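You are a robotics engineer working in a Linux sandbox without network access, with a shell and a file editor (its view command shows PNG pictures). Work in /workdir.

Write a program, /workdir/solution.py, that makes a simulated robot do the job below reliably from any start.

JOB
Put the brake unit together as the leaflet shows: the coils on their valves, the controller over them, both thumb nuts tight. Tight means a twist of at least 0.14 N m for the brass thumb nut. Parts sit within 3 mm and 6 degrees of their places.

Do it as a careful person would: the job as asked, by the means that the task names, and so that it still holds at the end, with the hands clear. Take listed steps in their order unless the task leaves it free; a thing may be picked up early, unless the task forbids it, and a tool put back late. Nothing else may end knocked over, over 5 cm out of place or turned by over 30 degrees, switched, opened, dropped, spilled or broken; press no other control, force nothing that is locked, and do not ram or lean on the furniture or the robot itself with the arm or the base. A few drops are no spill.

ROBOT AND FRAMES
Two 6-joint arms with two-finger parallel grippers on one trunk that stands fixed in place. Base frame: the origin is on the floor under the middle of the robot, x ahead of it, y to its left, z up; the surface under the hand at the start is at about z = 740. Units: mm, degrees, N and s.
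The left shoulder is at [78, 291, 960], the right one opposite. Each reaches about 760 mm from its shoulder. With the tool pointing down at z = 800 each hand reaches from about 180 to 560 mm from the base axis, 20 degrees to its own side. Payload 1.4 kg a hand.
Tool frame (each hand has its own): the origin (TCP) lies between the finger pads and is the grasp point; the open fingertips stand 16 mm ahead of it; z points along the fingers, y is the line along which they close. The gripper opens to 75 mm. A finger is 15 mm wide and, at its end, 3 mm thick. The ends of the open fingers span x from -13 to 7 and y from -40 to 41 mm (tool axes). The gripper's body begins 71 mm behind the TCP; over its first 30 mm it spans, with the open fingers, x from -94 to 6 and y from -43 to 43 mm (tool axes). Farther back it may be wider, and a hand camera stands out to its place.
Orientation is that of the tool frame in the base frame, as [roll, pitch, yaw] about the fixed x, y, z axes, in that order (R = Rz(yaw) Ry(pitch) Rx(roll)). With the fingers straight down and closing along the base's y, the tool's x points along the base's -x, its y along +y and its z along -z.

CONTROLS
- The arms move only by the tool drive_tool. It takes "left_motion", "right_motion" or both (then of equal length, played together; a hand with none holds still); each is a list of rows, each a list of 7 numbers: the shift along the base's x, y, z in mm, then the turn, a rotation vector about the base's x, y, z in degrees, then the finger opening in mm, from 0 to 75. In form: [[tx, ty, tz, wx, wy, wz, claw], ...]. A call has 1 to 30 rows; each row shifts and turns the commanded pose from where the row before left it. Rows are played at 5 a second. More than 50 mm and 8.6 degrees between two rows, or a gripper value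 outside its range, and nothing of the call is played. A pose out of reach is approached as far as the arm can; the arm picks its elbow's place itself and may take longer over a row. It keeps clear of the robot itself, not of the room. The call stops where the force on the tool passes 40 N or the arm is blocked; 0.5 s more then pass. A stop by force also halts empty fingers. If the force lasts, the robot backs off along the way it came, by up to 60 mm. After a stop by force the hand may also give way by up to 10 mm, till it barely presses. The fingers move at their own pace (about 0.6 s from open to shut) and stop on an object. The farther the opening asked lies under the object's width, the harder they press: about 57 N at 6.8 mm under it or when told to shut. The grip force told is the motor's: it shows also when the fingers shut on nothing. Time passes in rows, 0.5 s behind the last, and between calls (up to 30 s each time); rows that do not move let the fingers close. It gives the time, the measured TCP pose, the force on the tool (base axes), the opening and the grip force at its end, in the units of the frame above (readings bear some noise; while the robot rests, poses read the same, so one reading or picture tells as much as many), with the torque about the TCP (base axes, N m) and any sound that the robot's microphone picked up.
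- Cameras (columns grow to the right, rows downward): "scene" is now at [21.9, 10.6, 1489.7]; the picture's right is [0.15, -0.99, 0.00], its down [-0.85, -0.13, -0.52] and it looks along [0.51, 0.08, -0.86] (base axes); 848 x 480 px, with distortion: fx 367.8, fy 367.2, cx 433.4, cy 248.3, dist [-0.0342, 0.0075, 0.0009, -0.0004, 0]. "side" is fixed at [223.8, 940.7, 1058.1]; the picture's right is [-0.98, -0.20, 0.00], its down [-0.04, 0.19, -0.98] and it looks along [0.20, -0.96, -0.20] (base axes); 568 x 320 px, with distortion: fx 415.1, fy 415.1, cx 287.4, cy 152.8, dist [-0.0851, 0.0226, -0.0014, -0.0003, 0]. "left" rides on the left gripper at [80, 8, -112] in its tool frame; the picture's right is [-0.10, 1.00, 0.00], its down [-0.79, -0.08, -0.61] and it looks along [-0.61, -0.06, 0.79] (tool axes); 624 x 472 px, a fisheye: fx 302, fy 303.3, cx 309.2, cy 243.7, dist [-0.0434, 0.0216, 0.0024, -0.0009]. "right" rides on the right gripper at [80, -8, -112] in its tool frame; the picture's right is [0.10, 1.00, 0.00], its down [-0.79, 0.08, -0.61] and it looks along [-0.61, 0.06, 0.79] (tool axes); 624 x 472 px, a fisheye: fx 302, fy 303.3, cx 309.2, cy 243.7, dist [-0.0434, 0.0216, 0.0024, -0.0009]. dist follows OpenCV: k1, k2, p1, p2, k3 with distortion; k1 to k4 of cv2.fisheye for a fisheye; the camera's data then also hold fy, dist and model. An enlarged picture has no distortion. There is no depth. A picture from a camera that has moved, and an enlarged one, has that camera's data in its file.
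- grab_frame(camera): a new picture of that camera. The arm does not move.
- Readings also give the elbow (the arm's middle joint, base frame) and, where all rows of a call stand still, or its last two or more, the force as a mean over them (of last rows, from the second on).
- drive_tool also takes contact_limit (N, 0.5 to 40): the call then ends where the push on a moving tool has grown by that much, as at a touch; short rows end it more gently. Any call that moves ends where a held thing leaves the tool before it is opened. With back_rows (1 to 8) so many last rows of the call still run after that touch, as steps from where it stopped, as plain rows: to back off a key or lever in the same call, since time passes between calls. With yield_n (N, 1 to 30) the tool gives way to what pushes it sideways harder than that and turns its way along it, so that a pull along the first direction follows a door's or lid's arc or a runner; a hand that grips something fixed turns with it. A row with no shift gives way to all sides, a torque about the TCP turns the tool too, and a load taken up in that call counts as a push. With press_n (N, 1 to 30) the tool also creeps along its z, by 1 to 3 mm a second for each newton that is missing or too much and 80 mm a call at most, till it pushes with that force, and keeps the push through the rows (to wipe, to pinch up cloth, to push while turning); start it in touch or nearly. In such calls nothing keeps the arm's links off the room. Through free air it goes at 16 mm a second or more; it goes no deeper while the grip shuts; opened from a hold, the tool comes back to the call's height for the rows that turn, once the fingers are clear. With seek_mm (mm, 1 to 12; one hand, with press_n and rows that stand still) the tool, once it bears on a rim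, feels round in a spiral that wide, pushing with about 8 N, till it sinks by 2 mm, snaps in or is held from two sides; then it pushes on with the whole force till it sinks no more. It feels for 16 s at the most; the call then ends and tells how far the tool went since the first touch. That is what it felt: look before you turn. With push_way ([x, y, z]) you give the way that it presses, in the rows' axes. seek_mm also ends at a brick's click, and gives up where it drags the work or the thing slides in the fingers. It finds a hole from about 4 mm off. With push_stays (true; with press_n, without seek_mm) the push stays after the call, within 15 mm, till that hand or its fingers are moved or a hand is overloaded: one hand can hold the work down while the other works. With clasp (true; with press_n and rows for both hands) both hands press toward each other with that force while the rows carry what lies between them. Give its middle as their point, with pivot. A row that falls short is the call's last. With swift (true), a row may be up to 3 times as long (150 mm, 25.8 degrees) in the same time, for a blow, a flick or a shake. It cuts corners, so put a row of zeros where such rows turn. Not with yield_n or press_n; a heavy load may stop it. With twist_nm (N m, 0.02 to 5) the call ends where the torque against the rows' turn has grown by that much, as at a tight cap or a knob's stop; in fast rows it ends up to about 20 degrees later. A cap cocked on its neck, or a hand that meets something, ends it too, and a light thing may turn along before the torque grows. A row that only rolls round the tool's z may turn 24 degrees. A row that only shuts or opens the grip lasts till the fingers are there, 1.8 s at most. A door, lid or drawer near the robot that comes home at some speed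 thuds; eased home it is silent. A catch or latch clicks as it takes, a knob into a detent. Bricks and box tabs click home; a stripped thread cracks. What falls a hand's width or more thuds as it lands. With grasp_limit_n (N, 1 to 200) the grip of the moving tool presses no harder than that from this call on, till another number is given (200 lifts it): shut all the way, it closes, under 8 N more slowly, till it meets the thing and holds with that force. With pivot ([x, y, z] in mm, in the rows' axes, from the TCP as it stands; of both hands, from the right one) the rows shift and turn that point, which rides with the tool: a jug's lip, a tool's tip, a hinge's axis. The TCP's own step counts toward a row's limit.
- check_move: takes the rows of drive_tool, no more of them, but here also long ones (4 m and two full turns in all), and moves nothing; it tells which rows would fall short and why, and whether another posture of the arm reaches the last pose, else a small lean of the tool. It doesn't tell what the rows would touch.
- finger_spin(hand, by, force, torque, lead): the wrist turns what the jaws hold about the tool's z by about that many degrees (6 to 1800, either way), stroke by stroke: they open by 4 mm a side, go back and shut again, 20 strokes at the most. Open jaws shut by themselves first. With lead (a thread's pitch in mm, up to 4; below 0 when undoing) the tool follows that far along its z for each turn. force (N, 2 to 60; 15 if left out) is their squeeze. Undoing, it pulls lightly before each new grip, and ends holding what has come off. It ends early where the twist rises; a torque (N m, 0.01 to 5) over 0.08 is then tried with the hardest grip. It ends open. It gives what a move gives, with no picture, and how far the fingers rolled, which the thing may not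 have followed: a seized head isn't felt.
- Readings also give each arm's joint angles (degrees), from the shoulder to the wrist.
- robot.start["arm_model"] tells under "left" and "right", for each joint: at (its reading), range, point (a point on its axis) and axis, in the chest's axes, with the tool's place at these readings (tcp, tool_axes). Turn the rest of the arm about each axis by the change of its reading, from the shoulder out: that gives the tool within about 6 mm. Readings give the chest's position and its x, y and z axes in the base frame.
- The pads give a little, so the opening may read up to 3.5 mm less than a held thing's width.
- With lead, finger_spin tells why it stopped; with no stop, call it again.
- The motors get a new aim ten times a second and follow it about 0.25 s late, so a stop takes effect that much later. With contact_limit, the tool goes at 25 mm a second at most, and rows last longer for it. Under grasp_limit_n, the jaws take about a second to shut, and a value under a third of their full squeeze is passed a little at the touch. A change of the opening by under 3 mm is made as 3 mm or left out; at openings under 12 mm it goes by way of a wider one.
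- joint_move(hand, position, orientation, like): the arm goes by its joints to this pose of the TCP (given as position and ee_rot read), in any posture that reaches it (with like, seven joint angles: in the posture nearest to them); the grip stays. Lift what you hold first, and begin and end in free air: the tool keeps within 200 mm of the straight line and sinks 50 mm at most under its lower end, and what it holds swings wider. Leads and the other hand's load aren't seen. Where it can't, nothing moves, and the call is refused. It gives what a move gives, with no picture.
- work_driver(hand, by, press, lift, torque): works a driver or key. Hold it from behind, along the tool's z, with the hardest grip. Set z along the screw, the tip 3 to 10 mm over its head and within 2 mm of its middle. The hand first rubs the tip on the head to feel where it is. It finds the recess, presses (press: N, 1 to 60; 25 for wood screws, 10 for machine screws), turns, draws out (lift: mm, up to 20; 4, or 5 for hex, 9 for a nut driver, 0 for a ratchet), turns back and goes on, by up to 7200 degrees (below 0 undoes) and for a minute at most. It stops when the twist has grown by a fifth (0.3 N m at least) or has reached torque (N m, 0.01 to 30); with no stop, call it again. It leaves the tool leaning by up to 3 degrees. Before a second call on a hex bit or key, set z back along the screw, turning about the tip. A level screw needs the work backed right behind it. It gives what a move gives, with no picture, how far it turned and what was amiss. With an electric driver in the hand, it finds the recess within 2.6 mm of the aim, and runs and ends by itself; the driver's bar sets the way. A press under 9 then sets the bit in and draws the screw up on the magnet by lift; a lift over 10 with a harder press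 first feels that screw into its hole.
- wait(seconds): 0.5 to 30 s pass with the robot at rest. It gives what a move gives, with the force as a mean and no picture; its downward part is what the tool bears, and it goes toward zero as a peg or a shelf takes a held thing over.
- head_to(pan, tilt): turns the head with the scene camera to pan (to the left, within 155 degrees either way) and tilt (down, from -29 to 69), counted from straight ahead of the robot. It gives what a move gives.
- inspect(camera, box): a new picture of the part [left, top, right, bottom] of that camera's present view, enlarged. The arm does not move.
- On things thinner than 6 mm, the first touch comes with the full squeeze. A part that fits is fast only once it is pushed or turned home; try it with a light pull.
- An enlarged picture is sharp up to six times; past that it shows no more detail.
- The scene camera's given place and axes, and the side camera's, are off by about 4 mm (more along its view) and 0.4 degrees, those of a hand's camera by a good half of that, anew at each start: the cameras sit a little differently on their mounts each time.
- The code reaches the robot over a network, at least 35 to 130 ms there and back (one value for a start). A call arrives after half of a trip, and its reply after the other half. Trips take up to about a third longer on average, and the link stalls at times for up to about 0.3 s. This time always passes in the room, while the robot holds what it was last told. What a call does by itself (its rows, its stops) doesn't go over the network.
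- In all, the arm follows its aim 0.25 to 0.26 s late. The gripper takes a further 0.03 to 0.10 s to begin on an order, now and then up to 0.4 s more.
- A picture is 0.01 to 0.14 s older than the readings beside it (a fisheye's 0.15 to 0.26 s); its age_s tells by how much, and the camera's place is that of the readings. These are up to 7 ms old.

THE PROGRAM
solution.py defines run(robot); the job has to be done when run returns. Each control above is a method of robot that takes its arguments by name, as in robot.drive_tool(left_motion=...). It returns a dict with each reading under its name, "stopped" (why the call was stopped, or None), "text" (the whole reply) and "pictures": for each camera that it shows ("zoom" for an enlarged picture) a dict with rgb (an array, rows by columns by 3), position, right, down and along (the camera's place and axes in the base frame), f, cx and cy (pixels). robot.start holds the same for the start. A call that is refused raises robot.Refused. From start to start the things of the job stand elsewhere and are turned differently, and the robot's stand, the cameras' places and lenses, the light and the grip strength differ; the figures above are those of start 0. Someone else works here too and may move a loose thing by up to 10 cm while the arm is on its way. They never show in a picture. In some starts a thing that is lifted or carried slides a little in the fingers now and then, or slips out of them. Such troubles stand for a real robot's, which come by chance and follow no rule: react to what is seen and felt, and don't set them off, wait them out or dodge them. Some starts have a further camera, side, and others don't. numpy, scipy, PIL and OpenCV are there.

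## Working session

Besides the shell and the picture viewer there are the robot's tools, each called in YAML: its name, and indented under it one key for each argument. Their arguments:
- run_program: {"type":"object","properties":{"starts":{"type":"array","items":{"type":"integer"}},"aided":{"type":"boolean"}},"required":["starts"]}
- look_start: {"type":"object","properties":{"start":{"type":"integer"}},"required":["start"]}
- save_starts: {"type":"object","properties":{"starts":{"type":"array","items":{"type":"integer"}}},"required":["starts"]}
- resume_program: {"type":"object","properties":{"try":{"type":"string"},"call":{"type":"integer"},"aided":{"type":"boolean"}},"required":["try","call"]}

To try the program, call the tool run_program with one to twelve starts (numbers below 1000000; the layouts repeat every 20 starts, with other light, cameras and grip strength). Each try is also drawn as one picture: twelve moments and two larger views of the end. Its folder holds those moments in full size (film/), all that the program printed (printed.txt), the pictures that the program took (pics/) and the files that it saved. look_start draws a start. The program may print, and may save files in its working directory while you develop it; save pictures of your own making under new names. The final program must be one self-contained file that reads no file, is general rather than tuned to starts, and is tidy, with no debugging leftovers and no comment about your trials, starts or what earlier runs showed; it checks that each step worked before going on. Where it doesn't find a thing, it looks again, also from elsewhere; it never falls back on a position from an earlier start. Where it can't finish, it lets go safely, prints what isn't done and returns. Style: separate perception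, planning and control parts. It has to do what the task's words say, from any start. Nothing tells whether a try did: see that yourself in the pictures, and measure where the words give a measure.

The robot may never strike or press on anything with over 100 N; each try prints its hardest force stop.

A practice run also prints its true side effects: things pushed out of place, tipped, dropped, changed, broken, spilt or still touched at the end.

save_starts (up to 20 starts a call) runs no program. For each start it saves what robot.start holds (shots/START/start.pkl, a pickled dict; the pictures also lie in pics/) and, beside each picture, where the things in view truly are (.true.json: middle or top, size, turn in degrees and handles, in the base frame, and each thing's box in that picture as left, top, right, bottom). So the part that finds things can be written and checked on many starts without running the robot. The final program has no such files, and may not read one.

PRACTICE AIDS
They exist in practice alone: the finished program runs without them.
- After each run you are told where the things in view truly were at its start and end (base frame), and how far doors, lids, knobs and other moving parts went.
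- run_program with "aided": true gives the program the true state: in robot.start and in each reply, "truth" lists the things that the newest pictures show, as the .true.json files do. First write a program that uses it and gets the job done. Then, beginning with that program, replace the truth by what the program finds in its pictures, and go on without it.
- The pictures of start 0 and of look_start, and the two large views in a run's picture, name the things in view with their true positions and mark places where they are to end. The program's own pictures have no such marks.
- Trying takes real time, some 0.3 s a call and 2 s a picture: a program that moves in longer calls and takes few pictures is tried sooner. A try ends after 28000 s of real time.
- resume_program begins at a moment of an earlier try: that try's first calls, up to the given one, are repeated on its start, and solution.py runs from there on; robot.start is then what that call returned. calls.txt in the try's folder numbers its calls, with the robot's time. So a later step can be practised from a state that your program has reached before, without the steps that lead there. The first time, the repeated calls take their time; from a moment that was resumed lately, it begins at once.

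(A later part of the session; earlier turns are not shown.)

```bash
cd /workdir; python3 dev/build.py dev/dbg.py; cat dev/build.py dev/dbg.py dev/dg.sh; cat src/10_geometry.py src/20_kit.py
```

```text
import glob,sys
def source(): return ''.join(open(f).read() for f in sorted(glob.glob('/workdir/src/*.py')))
if __name__=='__main__':
    open('/workdir/solution.py','w').write(source().rstrip()+'\n'+''.join('\n\n'+open(f).read() for f in sys.argv[1:]))
# ---- dev-only logging ----
import pickle,time,sys,builtins,re
np.set_printoptions(precision=1,suppress=True,linewidth=200)
COUNT=[0];SAVE=True;LOG=open('log.txt','w',buffering=1);CALLS=[0];T0=time.time()
def log(*a): builtins.print(*a,file=LOG)
def print(*a): log('!!',*a);builtins.print(*a)
def overlay(view,bodies,text='',others=()):
    im=np.clip(view.rgb,0,255).astype(np.uint8)[:,:,::-1].copy()
    for b in bodies:
        _,px,_=visible_edges(view,b,4/view.scale(place_of(b.pose)),others)
        for p in px:
            x,y=int(round(p[0])),int(round(p[1]))
            if 0<=x<im.shape[1] and 0<=y<im.shape[0]: im[y,x]=(255,0,255) if b is bodies[0] else (255,255,0)
    for i,t in enumerate(text.split('\n')): cv2.putText(im,t,(2,im.shape[0]-8-18*i),0,0.6,(255,255,255),1,cv2.LINE_AA)
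    return im
def name_of(solids): return 'block' if solids[0] is BLOCK[0] else next((k for k,v in SHAPES.items() if v is solids),'lid')
def dump(view,n,**k):
    pickle.dump(dict(rgb=cv2.imencode('.png',np.clip(view.rgb,0,255).astype(np.uint8))[1],f=view.f,centre=view.centre,pose=view.pose,blockers=[(b.solids[0].corners[0,1]*-2,b.pose) for b in view.blockers[:1]],**k),open('v%03d.pkl'%n,'wb'))
_locate=locate
def locate(view,solids,guesses,reach,others=(),**k):
    t=time.time();f=_locate(view,solids,guesses,reach,others,**k);g=guesses[0];COUNT[0]+=1
    log('  #%d'%COUNT[0],name_of(solids),'r%g sup %.2f col %.1f doubt %.2f'%(reach,f.support,f.colour,f.doubt),'d',place_of(f.pose)-place_of(g),'rot',turn_vector(f.pose[:3,:3]@g[:3,:3].T),'%.1fs'%(time.time()-t))
    if SAVE:
        cv2.imwrite('o%03d.jpg'%COUNT[0],overlay(view,[Body(solids,f.pose)],'%d %s %.2f'%(COUNT[0],name_of(solids),f.support),others=others))
        if f.support<0.7 or SAVE=='all':
            dump(view,COUNT[0],name=name_of(solids),solids=pickle.dumps([(type(s).__name__,vars(s)) for s in solids]),ncoils=(len(solids)-len(BLOCK))//len(SHAPES['blue']),guesses=guesses,reach=reach,others=[(name_of(o.solids),o.pose) for o in others],fit=f.pose,k=k)
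    return f
_note=Hand.note
def note(s,r): s.r=r;_note(s,r)
Hand.note=note
_move=Hand.move
def move(s,poses,*a,**k):
    ok=False
    try: ok=_move(s,poses,*a,**k);return ok
    finally:
        r=s.r;f=sys._getframe(1);who=f.f_code.co_name+'<'+f.f_back.f_code.co_name
        log('   ',s.side[0],who,'c%d t%.0f'%(CALLS[0],r['time_s']),place_of(s.pose),'lag',s.lag,turn_vector(s.pose[:3,:3]@s.command[:3,:3].T),'F',np.array(s.force),'M',np.round(np.array(s.moment)*100),'gap',s.gap,r[s.side+'_grip_force'],*[l for l in r['text'].split('\n') if re.search('sound|hear|crack|thud|click|microph',l)],'' if ok else 'NOT OK '+str(r['stopped'] or r['text'][:300]))
Hand.move=move
def kind(n): return 'yellow' if 'yellow' in n else 'blue' if 'blue valve' in n else 'nut' if 'nut' in n else 'controller' if 'contr' in n else 'block' if 'block' in n else 'other'
def after(owner,name,fn):
    old=getattr(owner,name)
    def new(*a,**k):
        t=time.time();r=old(*a,**k);fn(r,time.time()-t,*a);return r
    setattr(owner,name,new)
def tilt_of(p): return '%.0f'%angle_between(axis_of(p),Z)
NS=[0]
def on_survey(sc,dt,*a):
    NS[0]+=1;pickle.dump(dict(block=sc.block,filled=[SEATS.index(s) for s in sc.filled],loose=[(p.kind,p.pose) for p in sc.loose],clutter=dict(vars(sc.clutter))),open('scene%02d.pkl'%NS[0],'wb'))
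    log('== SURVEY %d c%d %.0fs (real %.0f) filled'%(NS[0],CALLS[0],dt,time.time()-T0),[SEATS.index(s) for s in sc.filled],'lacking',[sc.lacking(k) for k in SHAPES],'block',place_of(sc.block),*['%s%s/%s'%(p.kind[0],np.int32(place_of(p.pose)),tilt_of(p.pose)) for p in sc.loose])
after(Scout,'survey',on_survey)
def on_plan(p,dt,*a):
    if p.grip: log('== PLAN %.0fs cost %.1f'%(dt,p.cost),p.grip.kind,p.grip.side,'tilt',p.grip.tilt,'w',p.grip.width,place_of(p.start),tilt_of(p.start),*(['angle',p.angle] if isinstance(p,Stroke) else ['->',place_of(p.goal),tilt_of(p.goal),'SEAT' if p.seat else 'RELAY']))
after(Planner,'next_transfer',on_plan);after(Planner,'screwing',on_plan)
after(Hand,'start_camera',lambda r,dt,h: log('mount',h.side,h.mount_error))
after(Hand,'check_load',lambda r,dt,h: log('     held at',place_of(inverse(h.grip.tool)),'axis',axis_of(inverse(h.grip.tool))*57.3))
after(Fitting,'look',lambda r,dt,f,*a: log('     OFFSET %.1f %.1f'%f.offset(),place_of(inverse(f.landmark.pose@f.seat)@f.hand.load.pose),swing_between(f.landmark.pose@f.seat,f.hand.load.pose)))
after(Screwing,'look',lambda r,dt,s,end,*a: log('     NUT end',end,'height %.2f'%s.height,'tool miss',place_of(inverse(s.nut_at(end)@s.grip.tool)@s.hand.pose),'ends differ',place_of(s.ends[1].pose@s.seat)-place_of(s.ends[0].pose@s.seat)))
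after(Screwing,'feel',lambda r,dt,s,*a: log('     TWISTS',np.int32(np.round(np.array(r)*100))))
class Counting:
    def __init__(s,robot): s._r=robot
    def __getattr__(s,n):
        v=getattr(s._r,n)
        if n in('start','Refused'): return v
        def call(*a,**k): CALLS[0]+=1;return v(*a,**k)
        return call
_run=run
PRE=[]
_init=Job.__init__
def init(s,robot):
    _init(s,robot);JOB.append(s)
    if robot.start['time_s']>5:
        s.scout.scene.filled=SEATS[:PRE[0]] if PRE else []
        for h in s.hands.values():
            if h.pose[2,3]<900: h.move([],max(h.gap+10,40));h.move([raised(h.command,60)],pace=15)
JOB=[];Job.__init__=init
def run(robot): _run(Counting(robot));log('== END real %.0f'%(time.time()-T0))
#!/bin/bash
# digest of run folders
for d in "$@"; do echo "#### $d"; grep -nE '^(== PLAN|== END|!!|mount)|NOT OK|TWISTS' $d/log.txt | sed -E 's/ +/ /g' | cut -c1-${W:-150}; grep -nE '#[0-9]+ ' $d/log.txt | awk '$6<0.68' | sed -E 's/ +/ /g' | cut -c1-120; done
"""Assembles the brake unit: six coils, the controller and two thumb nuts.

The arms' readings are too coarse for this job, so every fine move is guided by
a hand camera: solid models of the parts are fitted to its pictures, and the
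hand is moved by the difference between what is seen and what is wanted.

Poses are 4 x 4 matrices. Units are mm, degrees, N and N m.
"""
from dataclasses import dataclass, replace
from functools import cached_property, lru_cache, partial
from itertools import product

import cv2
import numpy as np
from scipy.spatial import ConvexHull
from scipy.spatial.transform import Rotation


class Trouble(Exception):
    """A step did not go as planned."""


# =============================================================================
# Geometry
# =============================================================================

X, Y, Z = np.eye(3)


def unit(vector):
    return vector / (np.linalg.norm(vector, axis=-1, keepdims=True) + 1e-12)


def angle_between(a, b):
    return float(np.degrees(np.arccos(np.clip(unit(a) @ unit(b), -1, 1))))


def heading(vector):
    return float(np.degrees(np.arctan2(vector[1], vector[0])))


def wrapped(degrees):
    return (degrees + 180) % 360 - 180


def turn(axis, degrees=1.0):
    """The rotation matrix of the rotation vector axis * degrees."""
    return cv2.Rodrigues(np.radians(np.asarray(axis, float) * degrees))[0]


def turn_vector(rotation):
    return Rotation.from_matrix(rotation).as_rotvec(degrees=True)


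def turn_onto(a, b):
    """The least rotation that takes direction a to direction b."""
    axis = np.cross(unit(a), unit(b))
    if np.linalg.norm(axis) < 1e-6:
        axis = np.cross(a, X if abs(unit(a)[0]) < 0.9 else Y)
    return turn(unit(axis), angle_between(a, b))


def frame(position=(0, 0, 0), rotation=np.eye(3)):
    pose = np.eye(4)
    pose[:3, :3], pose[:3, 3] = rotation, position
    return pose


def inverse(pose):
    return frame(-pose[:3, :3].T @ pose[:3, 3], pose[:3, :3].T)


def place_of(pose):
    return pose[:3, 3].copy()


def axis_of(pose):
    return pose[:3, 2].copy()


def distance(a, b):
    return float(np.linalg.norm(a[:3, 3] - b[:3, 3]))


def carried(pose, points):
    """Points given in the frame of the pose, in the frame that holds the pose."""
    return np.asarray(points, float) @ pose[:3, :3].T + pose[:3, 3]


def shifted(pose, shift):
    return frame(shift) @ pose


def raised(pose, rise):
    return shifted(pose, rise * Z)


def spun(pose, degrees):
    """The pose turned about its own z axis."""
    return pose @ frame(rotation=turn(Z, degrees))


def swing_between(a, b):
    """The rotation vector that takes pose a's axes to pose b's."""
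    return turn_vector(b[:3, :3] @ a[:3, :3].T)


def turned(pose, rotation, pivot):
    return frame(pivot - rotation @ pivot, rotation) @ pose


def blend(a, b, share):
    """The pose that lies this share of the straight way from a to b."""
    return frame(place_of(a) + share * (place_of(b) - place_of(a)), turn(swing_between(a, b), share) @ a[:3, :3])


def line_points(a, b, step):
    count = max(1, int(np.linalg.norm(b - a) / step))
    return a + np.outer((np.arange(count) + 0.5) / count, b - a), np.tile(unit(b - a), (count, 1))


class Hull:
    """A convex solid, given by its corners."""

    def __init__(self, corners, colour=None):
        self.corners, self.colour = np.array(corners, float), colour
        hull = ConvexHull(self.corners)
        self.planes = np.unique(hull.equations.round(6), axis=0)
        self.facets = self.corners[hull.simplices]

    def hit(self, origin, rays):
        """How far each ray goes before it enters the solid."""
        height = self.planes[:, :3] @ origin + self.planes[:, 3]
        rate = rays @ self.planes[:, :3].T + 1e-12
        reach = -height / rate
        enter = np.where(rate < 0, reach, -np.inf).max(axis=1)
        leave = np.where(rate > 0, reach, np.inf).min(axis=1)
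        return np.where((enter < leave) & (enter > 0), enter, np.inf)

    def clearance(self, points):
        return (points @ self.planes[:, :3].T + self.planes[:, 3]).max(axis=1)

    def skin(self, step):
        """Points that cover the surface."""
        patches = []
        for a, b, c in self.facets:
            count = int(np.ceil(max(map(np.linalg.norm, (b - a, c - a, c - b))) / step * 1.5))
            u, v = (g.ravel() / count for g in np.mgrid[:count + 1, :count + 1])
            patches.append((a + np.outer(u, b - a) + np.outer(v, c - a))[u + v < 1.0001])
        points = np.vstack(patches)
        _, first = np.unique(np.floor(points / step), axis=0, return_index=True)
        return np.vstack([self.corners, points[first]])


class Box(Hull):
    def __init__(self, xs, ys, zs, colour=None, sharp=True):
        super().__init__([(x, y, z) for x in xs for y in ys for z in zs], colour)
        self.sharp = sharp

    def moved(self, pose):
        """The box shifted by a pose that doesn't turn it."""
        corners = carried(pose, self.corners)
        return Box(*zip(corners[0], corners[-1]), self.colour, self.sharp)

    def edges(self, eye, step):
        """Points on the edges, and the edges' directions there."""
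        pairs = [(i, i | bit) for i in range(8) for bit in (1, 2, 4) if not i & bit]
        return [line_points(self.corners[i], self.corners[j], step) for i, j in pairs
                if self.sharp and np.linalg.norm(self.corners[i] - self.corners[j]) > 1]


class Round:
    """A cylinder along the z axis of the frame `at`."""

    def __init__(self, radius, zs, colour=None, at=np.eye(4), rims=(0, 1), sides=True):
        self.radius, self.zs, self.colour = radius, zs, colour
        self.at, self.back, self.rims, self.sides = at, inverse(at), rims, sides
        self.corners = carried(at, [(x, y, z) for x in (-radius, radius)
                                    for y in (-radius, radius) for z in zs])

    def hit(self, origin, rays):
        origin, rays = carried(self.back, origin), rays @ self.at[:3, :3] + 1e-12
        a = (rays[:, :2] ** 2).sum(axis=1)
        b = rays[:, :2] @ origin[:2]
        square = b * b - a * (origin[:2] @ origin[:2] - self.radius ** 2)
        root = np.sqrt(np.maximum(square, 0))
        low, high = ((z - origin[2]) / rays[:, 2] for z in self.zs)
        enter = np.maximum((-b - root) / a, np.minimum(low, high))
        leave = np.minimum((-b + root) / a, np.maximum(low, high))
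        return np.where((square > 0) & (enter < leave) & (enter > 0), enter, np.inf)

    def clearance(self, points):
        x, y, z = carried(self.back, points).T
        return np.maximum(np.hypot(x, y) - self.radius, np.maximum(self.zs[0] - z, z - self.zs[1]))

    def moved(self, pose):
        return Round(self.radius, self.zs, self.colour, pose @ self.at, self.rims, self.sides)

    def hull(self):
        ring = [turn(Z, angle) @ X * self.radius for angle in range(0, 360, 30)]
        return Hull(carried(self.at, [point + z * Z for point in ring for z in self.zs]))

    def edges(self, eye, step):
        """Points on the rims and on the outline as seen from the eye, and their directions."""
        angles = np.linspace(0, 2 * np.pi, max(10, int(2 * np.pi * self.radius / step)), endpoint=False)
        ring = np.column_stack([np.cos(angles), np.sin(angles), 0 * angles])
        eye = carried(self.back, eye)
        off_axis = np.hypot(*eye[:2])
        if np.ptp(self.zs) < 0.04 and abs(eye[2] - self.zs[0]) < 0.3 * off_axis:
            return []  # a flat mark that is seen edge-on tells nothing
        found = [(ring * self.radius + self.zs[end] * Z, np.cross(Z, ring)) for end in self.rims]
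        if self.sides and off_axis > 1.5 * self.radius:
            for sign in (-1, 1):
                spread = sign * np.degrees(np.arccos(self.radius / off_axis))
                foot = turn(Z, heading(eye) + spread) @ X * self.radius
                found.append(line_points(foot + self.zs[0] * Z, foot + self.zs[1] * Z, step))
        return [(carried(self.at, points), ways @ self.at[:3, :3].T) for points, ways in found]


def disc(radius, z, colour=None, at=np.eye(4), facing=1):
    """A flat round mark on a face at height z that looks up (facing 1) or down (-1)."""
    return Round(radius, sorted((z, z + 0.03 * facing)), colour, at, rims=(0,), sides=False)


@dataclass(eq=False)
class Body:
    """Solids at a pose."""
    solids: list
    pose: np.ndarray

    def hit(self, origin, rays):
        """For each ray, the distance to the first solid and that solid's number (-1: none)."""
        origin, rays = carried(inverse(self.pose), origin), rays @ self.pose[:3, :3]
        reaches = np.array([solid.hit(origin, rays) for solid in self.solids])
        nearest = reaches.min(axis=0)
        return nearest, np.where(np.isfinite(nearest), reaches.argmin(axis=0), -1)

    @cached_property
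    def bounds(self):
        corners = carried(self.pose, np.vstack([solid.corners for solid in self.solids]))
        return corners.min(axis=0), corners.max(axis=0)

    def clearance(self, points, horizon):
        """How far each point is from the body, up to the horizon; below zero inside it."""
        low, high = self.bounds
        near = ((points > low - horizon) & (points < high + horizon)).all(axis=1)
        result = np.full(len(points), float(horizon))
        if near.any():
            local = carried(inverse(self.pose), points[near])
            gaps = np.min([solid.clearance(local) for solid in self.solids], axis=0)
            result[near] = np.minimum(gaps, horizon)
        return result


def size_of(solids):
    return float(np.linalg.norm(np.ptp(np.vstack([solid.corners for solid in solids]), axis=0)))


# =============================================================================
# Shapes of the kit and of the hands
# =============================================================================

# The block's frame lies in the middle of its top face, with x toward its motor.
# As the leaflet shows, the yellow coils go on the row by the motor.
BLOCK_HEIGHT, BOARD_THICKNESS = 46.0, 8.0
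VALVE_HEIGHT, STUD_HEIGHT = 25.0, 41.0
VALVES = {'yellow': [(20, y) for y in (0, -30, 30)], 'blue': [(-20, y) for y in (0, -30, 30)]}
STUDS = [(33, 52), (-25, -52)]
PEGS = [(x, y) for x in (53, -7) for y in (130, 180, 230)] + [(-64, -158), (-64, -218)]
COIL_HEIGHT, NUT_HEIGHT, CONTROLLER_HEIGHT, CONNECTOR_HEIGHT = 22.0, 14.0, 32.0, 17.0


def stud_solids(x, y):
    at = frame((x, y, 0))
    return [Round(2.9, (0, STUD_HEIGHT - 1), None, at, rims=(0,)),
            Round(2.0, (STUD_HEIGHT - 1, STUD_HEIGHT), None, at, rims=(1,), sides=False)]


def cradle_solids():
    """The corner pieces that hold the block, and the board close by."""
    solids = [Box((-68, 68), (-84, 84), (-BLOCK_HEIGHT - 1, -BLOCK_HEIGHT), 'board', sharp=False)]
    for x, y in product((-1, 1), repeat=2):
        solids += [Box((x * 30.6, x * 53.4), (y * 62.7, y * 69.3), (-45.5, -37.3), 'metal'),
                   Box((x * 46.6, x * 53.4), (y * 46.6, y * 62.0), (-45.5, -37.3), 'metal')]
    return solids


def block_solids():
    forward = turn(Y, 90)
    solids = [Box((-45.4, 45.4), (-61.5, 61.5), (-0.4, 0), 'metal'),
              Box((-45.4, 45.4), (-61.5, 61.5), (-BLOCK_HEIGHT, -0.5), sharp=False),
              Round(20.6, (48, 96), 'black', frame((0, 0, -22.5), forward), rims=(1,))]
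    solids += [Round(6.45, (-49.2, -45), 'red', frame((0, y, -17), forward)) for y in (-33, -11, 11, 33)]
    for x, y in VALVES['yellow'] + VALVES['blue']:
        at = frame((x, y, 0))
        solids += [disc(6.5, 0, None, at), Round(4, (0, 22.5), None, at, rims=()),
                   Round(2.2, (22.5, VALVE_HEIGHT), None, at, rims=(1,), sides=False)]
    return solids + [solid for x, y in STUDS for solid in stud_solids(x, y)] + cradle_solids()


def board_solids():
    top = -BLOCK_HEIGHT
    pegs = [Round(3.5, (top, top + 9), 'grey', frame((x, y, 0))) for x, y in PEGS]
    return [Box((-99, 121), (-280, 280), (top - 20, top), 'board')] + pegs


def coil_solids(colour):
    """The frame lies in the middle; z points to the thick flange with the rings."""
    top = COIL_HEIGHT / 2
    rings = [disc(radius, top + 0.03 * i, material) for i, (radius, material) in enumerate(
        [(8.33, 'ring'), (7.33, colour), (6.33, 'ring'), (5.33, colour), (4.42, None)])]
    return [Round(11, (5, top), colour), Round(11, (-top, -8), colour), Round(11.15, (-8, 5), 'copper'),
            disc(5.6, -top, facing=-1)] + rings


def nut_solids():
    """The frame lies in the middle; the collar is underneath."""
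    top, waist = NUT_HEIGHT / 2, -3
    return [Round(12.42, (top - 0.05, top), 'brass', rims=(1,), sides=False),
            Round(12.42, (waist + 0.05, top - 0.05), 'brass side', rims=()),
            Round(12.42, (waist, waist + 0.05), 'brass', rims=(0,), sides=False),
            Round(6.5, (-top, waist), 'brass', rims=(0,)),
            disc(3.3, top), disc(3.3, -top, facing=-1)]


def controller_solids():
    """The frame lies in the middle of the lid; once fitted, its axes are the block's."""
    top = CONNECTOR_HEIGHT
    return [Box((-46, 46), (-62, 62), (-CONTROLLER_HEIGHT, 0), 'black'),
            Box((-12, 12), (-22, 22), (0, top), 'black'),
            Box((-9, 9), (-19, 19), (top, top + 0.05), 'black'),
            Box((-40, -23), (-7, 51), (0, 0.05), 'white'),
            Box((-7, 7), (-26, -21), (3.5, 14.5), 'latch')
            ] + [disc(3.5, 0, None, frame((x, y, 0))) for x, y in STUDS]


BLOCK, BOARD = block_solids(), board_solids()
SHAPES = {'yellow': coil_solids('yellow'), 'blue': coil_solids('blue'),
          'nut': nut_solids(), 'controller': controller_solids()}
COILS, ROUND_PARTS = ('yellow', 'blue'), ('yellow', 'blue', 'nut')
NAMES = {'yellow': 'yellow coil', 'blue': 'blue coil', 'nut': 'thumb nut', 'controller': 'controller'}


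@dataclass(eq=False)
class Part:
    kind: str
    pose: np.ndarray

    @property
    def body(self):
        return Body(SHAPES[self.kind], self.pose)

    def on(self, block):
        return Part(self.kind, block @ self.pose)


# The parts' places in the block's frame, in the leaflet's order.
CONTROLLER_SEAT = Part('controller', frame((0, 0, CONTROLLER_HEIGHT)))
COIL_SEATS = [Part(kind, frame((x, y, COIL_HEIGHT / 2))) for kind in COILS for x, y in VALVES[kind]]
NUT_SEATS = [Part('nut', frame((x, y, CONTROLLER_HEIGHT + NUT_HEIGHT / 2))) for x, y in STUDS]
SEATS = COIL_SEATS + [CONTROLLER_SEAT] + NUT_SEATS


def landmark_solids(filled):
    """What the seats are found by, in the block's frame: the controller once it is on, or else the block."""
    covered = CONTROLLER_SEAT in filled
    parts = [seat for seat in filled if not (covered and seat in COIL_SEATS)]
    return ([] if covered else BLOCK) + [solid.moved(part.pose) for part in parts for solid in SHAPES[part.kind]]


# How far over its place a part meets its valve or studs.
ENTRY = {'yellow': VALVE_HEIGHT, 'blue': VALVE_HEIGHT, 'controller': STUD_HEIGHT,
         'nut': STUD_HEIGHT - CONTROLLER_HEIGHT}

# A finger in the tool frame, as (x, thickness, z) outward from its inner face.
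FINGER_TIP = 16.0
FINGER = [[(6, 3, FINGER_TIP), (-6, 3, FINGER_TIP), (6, 8, -3), (-25, 7, -3)],
          [(6, 8, -3), (-25, 7, -3), (6, 30, -48), (-70, 20, -48)],
          [(6, 31, -48), (-95, 20, -48), (6, 31, -72), (-95, 20, -72)]]


def finger_solids(opening):
    return [Hull([(x, side * (opening / 2 + y), z) for x, thickness, z in piece for y in (0, thickness)])
            for side in (-1, 1) for piece in FINGER]
```

```bash
cd /workdir; cat src/30_vision.py src/40_cameras.py
```

```text
# =============================================================================
# Perception: pictures and the fitting of models to them
# =============================================================================

# Per material: its share of a usual picture; the mean of log(red / green), log(blue / green)
# and log(brightness) after white balance; and the lower triangle of their spread.
MATERIALS = {
    'table': (0.30, (-0.16, -0.16, 4.79), (0.025, 0.00, 0.025, 0.00, 0.01, 0.25)),
    'board': (0.30, (-0.41, 0.33, 4.47), (0.05, -0.02, 0.03, -0.02, 0.01, 0.27)),
    'blue': (0.02, (-0.43, 0.53, 4.40), (0.12, -0.06, 0.05, 0.15, 0.02, 0.28)),
    'yellow': (0.02, (0.19, -1.19, 4.64), (0.045, -0.16, 0.24, 0.04, 0.09, 0.35)),
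    'copper': (0.02, (0.45, -0.55, 3.86), (0.10, -0.12, 0.20, 0.11, -0.06, 0.26)),
    'brass': (0.02, (0.25, -0.84, 4.54), (0.045, -0.04, 0.08, -0.02, 0.16, 0.26)),
    'brass side': (0.02, (-0.02, -0.60, 4.05), (0.13, -0.24, 0.14, 0.14, 0.03, 0.22)),
    'latch': (0.01, (0.29, -1.29, 4.54), (0.045, -0.25, 0.24, -0.14, 0.16, 0.40)),
    'red': (0.01, (0.97, -0.01, 4.12), (0.20, -0.04, 0.12, -0.04, -0.14, 0.27)),
    'black': (0.08, (0.03, -0.05, 3.90), (0.05, -0.02, 0.045, 0.05, -0.02, 0.30)),
    'grey': (0.08, (0.02, -0.05, 5.05), (0.03, -0.01, 0.035, -0.04, 0.09, 0.30)),
    'metal': (0.00, (0.02, -0.05, 4.60), (0.04, -0.01, 0.06, 0.00, 0.00, 0.55)),
    'white': (0.04, (0.03, -0.07, 5.25), (0.03, 0.00, 0.03, -0.02, 0.05, 0.32)),
    'ring': (0.02, (0.05, -0.18, 4.83), (0.10, -0.31, 0.11, 0.03, -0.05, 0.25)),
}
TABLE_COLOUR = np.array([110.0, 130.0, 110.0])


def colour_features(rgb):
    logs = np.log(rgb + 6.0)
    return np.stack([logs[..., 0] - logs[..., 1], logs[..., 2] - logs[..., 1],
                     np.log(rgb.mean(axis=-1) + 6.0)], axis=-1)


def material_evidence(rgb):
    """For each material, by how much (a log ratio) each pixel speaks for it."""
    features, likelihoods = colour_features(rgb), {}
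    for name, (_, mean, triangle) in MATERIALS.items():
        spread = np.zeros((3, 3))
        spread[np.tril_indices(3)] = triangle
        offsets = (features - np.float32(mean)) @ np.linalg.inv(spread).T.astype(np.float32)
        likelihoods[name] = (1 + (offsets ** 2).sum(axis=-1) / 6) ** -4.5 / abs(np.linalg.det(spread))
    anything = sum(MATERIALS[name][0] * value for name, value in likelihoods.items()) + 0.01
    return {name: np.clip(np.log(value / anything + 1e-6), -3, 3).astype(np.float32)
            for name, value in likelihoods.items()}


def camera_pose(picture):
    axes = np.column_stack([picture['right'], picture['down'], picture['along']])
    return frame(picture['position'], Rotation.from_matrix(axes).as_matrix())


def lens_pixels(lens, points):
    """Where points of the camera's frame fall in its plain, distorted picture."""
    x, y, z = np.atleast_2d(points).T
    off_axis, k = np.hypot(x, y) + 1e-9, lens.get('dist', np.zeros(4))
    if lens.get('model') == 'fisheye':
        r = np.arctan2(off_axis, z)
        r = r * (1 + k[0] * r ** 2 + k[1] * r ** 4 + k[2] * r ** 6 + k[3] * r ** 8)
    else:
        r = np.minimum(off_axis / np.maximum(z, 1e-3), 2.0)
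        r = r * (1 + k[0] * r ** 2 + k[1] * r ** 4)
    return np.column_stack([lens['f'] * r * x / off_axis + lens['cx'],
                            lens.get('fy', lens['f']) * r * y / off_axis + lens['cy']])


class View:
    """An enlarged picture, the camera's pose, and the bodies known to block the sight."""

    def __init__(self, picture, pose, gains, blockers=()):
        self.rgb = picture['rgb'].astype(np.float32) * np.float32(gains)
        self.f, self.centre = picture['f'], np.array([picture['cx'], picture['cy']])
        self.pose, self.blockers = pose, list(blockers)
        self.height, self.width = self.rgb.shape[:2]

    @property
    def eye(self):
        return place_of(self.pose)

    @cached_property
    def smooth(self):
        return cv2.GaussianBlur(self.rgb, (0, 0), 0.8)

    @cached_property
    def evidence(self):
        return material_evidence(self.smooth)

    @cached_property
    def blocked(self):
        return self.outlines(self.blockers)

    def outlines(self, bodies):
        """Marks the pixels in which these bodies, or their close surroundings, may show."""
        mask = np.zeros((self.height, self.width), np.uint8)
        for body in bodies:
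            for solid in body.solids:
                outline = cv2.convexHull(np.int32(self.pixels(carried(body.pose, solid.corners))))
                cv2.fillConvexPoly(mask, outline, 1)
                cv2.polylines(mask, [outline], True, 1, 1 + int(self.f * 0.012))
        return mask

    def pixels(self, points):
        local = carried(inverse(self.pose), points)
        return self.f * local[..., :2] / np.maximum(local[..., 2:], 5.0) + self.centre

    def rays(self, pixels):
        flat = (np.asarray(pixels, float) - self.centre) / self.f
        return unit(np.concatenate([flat, np.ones_like(flat[..., :1])], axis=-1)) @ self.pose[:3, :3].T

    def on_level(self, pixels, z):
        rays = self.rays(pixels)
        return self.eye + rays * (z - self.eye[2]) / rays[..., 2:]

    def scale(self, point):
        """Pixels per mm at a point."""
        return self.f / max(carried(inverse(self.pose), point)[2], 20.0)

    def shows(self, pixels, margin=3):
        x, y = np.moveaxis(np.int32(np.clip(pixels, -1e4, 1e4)), -1, 0)
        inside = (x >= margin) & (x < self.width - margin) & (y >= margin) & (y < self.height - margin)
        return inside & (self.blocked[y.clip(0, self.height - 1), x.clip(0, self.width - 1)] == 0)


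def sampled(image, pixels):
    pixels = np.float32(pixels)
    return cv2.remap(image, pixels[..., 0], pixels[..., 1], cv2.INTER_LINEAR, borderMode=cv2.BORDER_REPLICATE)


def painted(view, body, cells, others=()):
    """The body as the camera would see it: a grid of pixels, a solid for each, and the middle of what shows."""
    low, high = body.bounds
    corners = view.pixels([(x, y, z) for x in (low[0], high[0]) for y in (low[1], high[1])
                           for z in (low[2], high[2])])
    (left, top), (right, bottom) = corners.min(axis=0), corners.max(axis=0)
    left, top = max(left, -view.width), max(top, -view.height)
    right, bottom = min(right, 2 * view.width), min(bottom, 2 * view.height)
    grid = np.stack(np.meshgrid(np.arange(left, max(right, left + cells), cells),
                                np.arange(top, max(bottom, top + cells), cells)), axis=-1)
    rays = view.rays(grid.reshape(-1, 2))
    reach, numbers = body.hit(view.eye, rays)
    for other in others:
        numbers[other.hit(view.eye, rays)[0] < reach] = -1
    shown = numbers >= 0
    middle = view.eye + reach[shown] @ rays[shown] / shown.sum() if shown.any() else place_of(body.pose)
    return grid, numbers.reshape(grid.shape[:2]), middle


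def colour_match(view, body, others=()):
    """The evidence for the body's colours: its sum (in mm squared), and its mean over what shows."""
    size = size_of(body.solids)
    scale = view.scale(place_of(body.pose))
    step = max(1.0, size * scale / 110)
    grid, numbers, _ = painted(view, body, step, others)
    shown, total, count = view.shows(grid), 0.0, 0
    for number, solid in enumerate(body.solids):
        where = shown & (numbers == number)
        if solid.colour and where.any():
            x, y = np.int32(grid[where] + 0.5).T
            total += view.evidence[solid.colour][y, x].sum()
            count += len(x)
    return total * (step / scale) ** 2, total / max(count, 1)


def colour_search(view, solids, poses, reach, others=()):
    """Slides each pose across the picture, by `reach` mm at most, to where the colours fit best.

    Returns (score, pose) pairs, the best first.
    """
    size = size_of(solids)
    scale = view.scale(place_of(poses[0]))
    cell = max(1.0, scale * max(size / 90, 0.9))
    span = int(np.ceil(reach * scale / cell))
    maps = {colour: cv2.blur(view.evidence[colour] * (view.blocked == 0), (int(cell) | 1,) * 2)
            for colour in {solid.colour for solid in solids} - {None}}
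    results = []
    for pose in poses:
        grid, numbers, middle = painted(view, Body(solids, pose), cell, others)
        corner = grid[0, 0] - span * cell
        window = np.array([[cell, 0, corner[0]], [0, cell, corner[1]]])
        extent = (grid.shape[1] + 2 * span, grid.shape[0] + 2 * span)
        scores = np.zeros((2 * span + 1, 2 * span + 1), np.float32)
        for colour, image in maps.items():
            stencil = np.isin(numbers, [i for i, solid in enumerate(solids) if solid.colour == colour])
            if stencil.any():
                patch = cv2.warpAffine(image, window, extent, flags=cv2.INTER_LINEAR | cv2.WARP_INVERSE_MAP)
                scores += cv2.matchTemplate(patch, np.float32(stencil), cv2.TM_CCORR)
        row, column = np.unravel_index(scores.argmax(), scores.shape)
        ray = view.rays(view.pixels(middle) + cell * (np.array([column, row]) - span))
        shift = view.eye + ray * np.linalg.norm(middle - view.eye) - middle
        results.append((float(scores.max()) * (cell / view.scale(middle)) ** 2, shifted(pose, shift)))
    return sorted(results, key=lambda result: -result[0])


def open_edges(eye, body, step, others):
    """Points on the body's edges that nothing hides from the eye, and the edges' directions there."""
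    pieces = [piece for solid in body.solids for piece in solid.edges(carried(inverse(body.pose), eye), step)]
    points = carried(body.pose, np.vstack([piece[0] for piece in pieces]))
    ways = np.vstack([piece[1] for piece in pieces]) @ body.pose[:3, :3].T
    for cover in (*others, body):
        keep = cover.hit(eye, unit(points - eye))[0] > np.linalg.norm(points - eye, axis=1) - 0.6
        points, ways = points[keep], ways[keep]
    return points, ways


def visible_edges(view, body, step, others):
    """Points on the body's edges that the picture should show, their pixels, and their normals there."""
    points, ways = open_edges(view.eye, body, step, others)
    pixels = view.pixels(points)
    along, keep = unit(view.pixels(points + 0.1 * ways) - pixels), view.shows(pixels)
    return points[keep], pixels[keep], (along @ [[0, -1], [1, 0]])[keep]


def find_edges(view, body, pixels, strides, span):
    """Looks across each edge, `span` strides to either side, for the best match: its offset and strength."""
    offsets = np.arange(-span - 3, span + 4)
    path = pixels[:, None] + offsets[None, :, None] * strides[:, None]
    along = strides[:, None] @ [[0, 1], [-1, 0]]
    profile = sum(sampled(view.smooth, path + side * along) for side in (-1.2, 0, 1.2)) / 3
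    change = profile[:, 4:-2] - profile[:, 2:-4]
    shade = change.mean(axis=2, keepdims=True)
    contrast = np.sqrt(shade[..., 0] ** 2 + 3 * ((change - shade) ** 2).mean(axis=2))
    contrast /= profile.mean(axis=(1, 2))[:, None] + 25
    contrast *= view.shows(path[:, 3:-3])
    merit = np.sqrt(contrast) * np.exp(-0.5 * (offsets[3:-3] / (span + 1.0)) ** 2)
    colours = np.array([solid.colour or '' for solid in body.solids] + [''])
    for side, part in ((-1, slice(0, -6)), (1, slice(6, None))):
        beside = colours[body.hit(view.eye, view.rays(pixels + side * 2.5 * strides))[1]]
        for colour in set(beside) - {''}:
            rows = beside == colour
            merit[rows] *= 0.35 + 0.65 / (1 + np.exp(-1.5 * sampled(view.evidence[colour], path[rows, part])))
    peaks = (contrast[:, 1:-1] >= contrast[:, :-2]) & (contrast[:, 1:-1] > contrast[:, 2:])
    best = (merit[:, 1:-1] * peaks).argmax(axis=1) + 1
    rows = np.arange(len(best))
    before, peak, after = (contrast[rows, best + i] for i in (-1, 0, 1))
    fraction = np.clip(0.5 * (before - after) / (before - 2 * peak + after - 1e-9), -1, 1)
    strength = np.clip((peak - 0.012) / 0.05, 0, 1) * peaks[rows, best - 1]
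    return offsets[3:-3][best] + fraction, strength


@dataclass
class Fit:
    pose: np.ndarray
    support: float = 0.0  # the share of the expected edges that was found in place
    colour: float = -3.0  # the mean evidence for the expected colours
    score: float = -1e9  # the summed evidence for them
    doubt: float = np.inf  # how far off the position may be, in mm


def pull_of(view, points, normals):
    """By how much each point moves along its normal in the picture when it is shifted along x, y and z."""
    pixels = view.pixels(points)
    return np.column_stack([((view.pixels(points + 0.01 * axis) - pixels) * normals).sum(axis=1) / 0.01
                            for axis in (X, Y, Z)])


def fit_edges(view, solids, pose, reach, others=(), sway=20.0, rise=50.0):
    """Moves the pose until the model's edges lie on the picture's, which are within `reach` mm.

    It is held to its first tilt by `sway` degrees and to its first height by `rise` mm.
    """
    first, scale = pose, view.scale(place_of(pose))
    size = size_of(solids)
    step = max(2.0 / scale, size / 130)
    widest = max(reach * scale, 3.0)
    is_round = all(isinstance(solid, Round) for solid in solids)
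    stiffness = 1 / np.array([50, 50, rise, sway, sway, 20.0]) ** 2
    for span, power in zip(np.int32(np.ceil(np.r_[widest, np.geomspace(widest, 3, 4), 3])), (1, 1, 1, 1, 0.7, 0.5)):
        body = Body(solids, pose)
        points, pixels, normals = visible_edges(view, body, step, others)
        if len(points) < 20:
            return Fit(pose)
        # Edges near the camera move farther in the picture, so they are looked for in longer strides.
        nearness = np.linalg.norm(pull_of(view, points, normals), axis=1, keepdims=True) / (1.15 * scale)
        stride = np.clip(nearness, 1, 8) ** power
        offsets, strength = find_edges(view, body, pixels, normals * stride, span)
        goals, local = pixels + offsets[:, None] * normals * stride, carried(inverse(pose), points)
        for tolerance in np.maximum(span * np.array([0.7, 0.4, 0.25, 0.2]), 0.7):
            points = carried(pose, local)
            misses = ((goals - view.pixels(points)) * normals / stride).sum(axis=1)
            pull = pull_of(view, points, normals / stride)
            twist = np.radians(np.cross(points - place_of(pose), pull))
            if is_round:
                twist -= np.outer(twist @ axis_of(pose), axis_of(pose))
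            jacobian = np.hstack([pull, twist])
            weights = 0.3 * strength / (1 + (misses / tolerance) ** 2) ** 2
            strayed = np.r_[place_of(pose) - place_of(first), turn_vector(pose[:3, :3] @ first[:3, :3].T)]
            normal_matrix = jacobian.T @ (jacobian * weights[:, None]) + np.diag(stiffness)
            move = np.linalg.solve(normal_matrix, jacobian.T @ (weights * misses) - stiffness * strayed)
            if is_round:
                move[3:] -= (move[3:] @ axis_of(pose)) * axis_of(pose)
            pose = frame(place_of(pose) + move[:3], turn(move[3:]) @ pose[:3, :3])
    support = float(np.mean(strength * np.exp(-0.5 * (misses / max(1.1, 0.15 * scale)) ** 2)))
    score, colour = colour_match(view, Body(solids, pose), others)
    doubt = float(np.sqrt(np.trace(np.linalg.inv(normal_matrix)[:3, :3])))
    return Fit(pose, support, colour, score, doubt)


def neighbours(eye, pose, depth, spin=0, lean=0):
    """Poses that look much like this one: nearer and farther, spun, and leaning."""
    sight = unit(place_of(pose) - eye)
    swings = {(0, 0, 0), (0, 0, spin), (0, 0, -spin), (lean, 0, 0), (-lean, 0, 0), (0, lean, 0), (0, -lean, 0)}
    return [shifted(turned(pose, turn(swing), place_of(pose)), sight * step)
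            for swing in sorted(swings) for step in np.unique(np.linspace(-depth, depth, 5))]


def locate(view, solids, guesses, reach, others=(), enough=0.75):
    """The best fit near any of the guesses, whose positions may be `reach` mm off.

    Until a fit is good enough, the surroundings of the best one are searched again in finer steps.
    """
    size = size_of(solids)
    if size > 100 and reach > 6:
        guesses = [pose for guess in guesses for pose in neighbours(view.eye, guess, reach, spin=4)]
    best = Fit(guesses[0])
    for _ in range(3):
        for _, pose in colour_search(view, solids, guesses, reach, others)[:4]:
            fit = fit_edges(view, solids, pose, 1 + size / 60, others)
            if 0.2 < fit.support < enough:
                fit = fit_edges(view, solids, fit.pose, 1 + size / 60, others)
            best = max(best, fit, key=lambda fit: fit.support)
            if best.support > enough:
                return best
        steps = (10, 4, 4) if size > 100 else (0, 0, 8)
        guesses, reach = neighbours(view.eye, best.pose, *steps), 10
    return best


class Camera:
    """One of the robot's cameras, with its colours balanced on the table in front of the robot."""

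    def __init__(self, robot, name, table_points):
        self.robot, self.name = robot, name
        self.lens = robot.grab_frame(camera=name)['pictures'][name]
        self.pose = camera_pose(self.lens)
        self.size = np.array(self.lens['rgb'].shape[1::-1])
        pixels = lens_pixels(self.lens, carried(inverse(self.pose), table_points))
        x, y = np.int32(pixels[((pixels > 0) & (pixels < self.size - 1)).all(axis=1)]).T
        self.gains = TABLE_COLOUR / np.median(self.lens['rgb'][y, x] + 1.0, axis=0)

    def view(self, points, blockers=(), correction=np.eye(4)):
        """An enlarged picture that shows the points, as far as they are in sight."""
        pixels = lens_pixels(self.lens, carried(inverse(self.pose), points)).clip(0, self.size)
        low, high = pixels.min(axis=0), pixels.max(axis=0)
        half = np.clip((high - low) / 2, self.size / 12, self.size * 0.45)
        if self.lens.get('model') == 'fisheye':
            half = np.full(2, min(half.max(), self.size.min() * 0.45))
        middle = np.clip((low + high) / 2, half, self.size - half - 1)
        box = [int(value) for value in (*(middle - half), *(middle + half))]
        picture = self.robot.inspect(camera=self.name, box=box)['pictures']['zoom']
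        return View(picture, correction @ camera_pose(picture), self.gains, blockers)


def around(points, radius):
    return np.vstack([points + radius * way for way in (X, -X, Y, -Y, Z, -Z)])


def table_patch(ys):
    """Points of the bare table just ahead of the robot."""
    return np.array([(x, y, 740) for x in range(230, 380, 10) for y in range(*ys, 10)], float)


def fingertip_ray(view, backdrop, expected):
    """The line of sight to a fingertip: the topmost patch that is darker than with the finger elsewhere."""
    darker = np.uint8(view.smooth.mean(axis=2) < 0.62 * backdrop.smooth.mean(axis=2))
    pixels = np.argwhere(cv2.morphologyEx(darker, cv2.MORPH_OPEN, np.ones((3, 3))))[:, ::-1]
    scale = view.scale(expected)
    pixels = pixels[(np.abs(pixels - view.pixels(expected)) < 9 * scale).all(axis=1)]
    return view.rays(pixels[:int(6 * scale ** 2)].mean(axis=0) if len(pixels) else view.pixels(expected))


def mount_error(tool, views, gaps):
    """How far a hand's camera is from its given place, in the tool frame, told by the fingertips at two openings."""
    rows, misses = [], []
    for (view, backdrop, gap), side in product(zip(views, views[::-1], gaps), (-1, 1)):
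        tip = carried(tool, [5.5, side * (gap / 2 + 1.5), FINGER_TIP - 1])
        ray = fingertip_ray(view, backdrop, tip)
        across = np.eye(3) - np.outer(ray, ray)
        rows.append(across @ tool[:3, :3])
        misses.append(across @ (tip - view.eye))
    solutions = []
    for spare in range(4):
        matrix, wanted = np.vstack(np.delete(rows, spare, 0)), np.delete(misses, spare, 0).ravel()
        shift = np.linalg.lstsq(matrix, wanted, rcond=None)[0]
        solutions.append((np.abs(matrix @ shift - wanted).max(), shift))
    residue, shift = min(solutions, key=lambda solution: solution[0])
    return shift if residue < 0.6 and np.linalg.norm(shift) < 12 else np.zeros(3)
```

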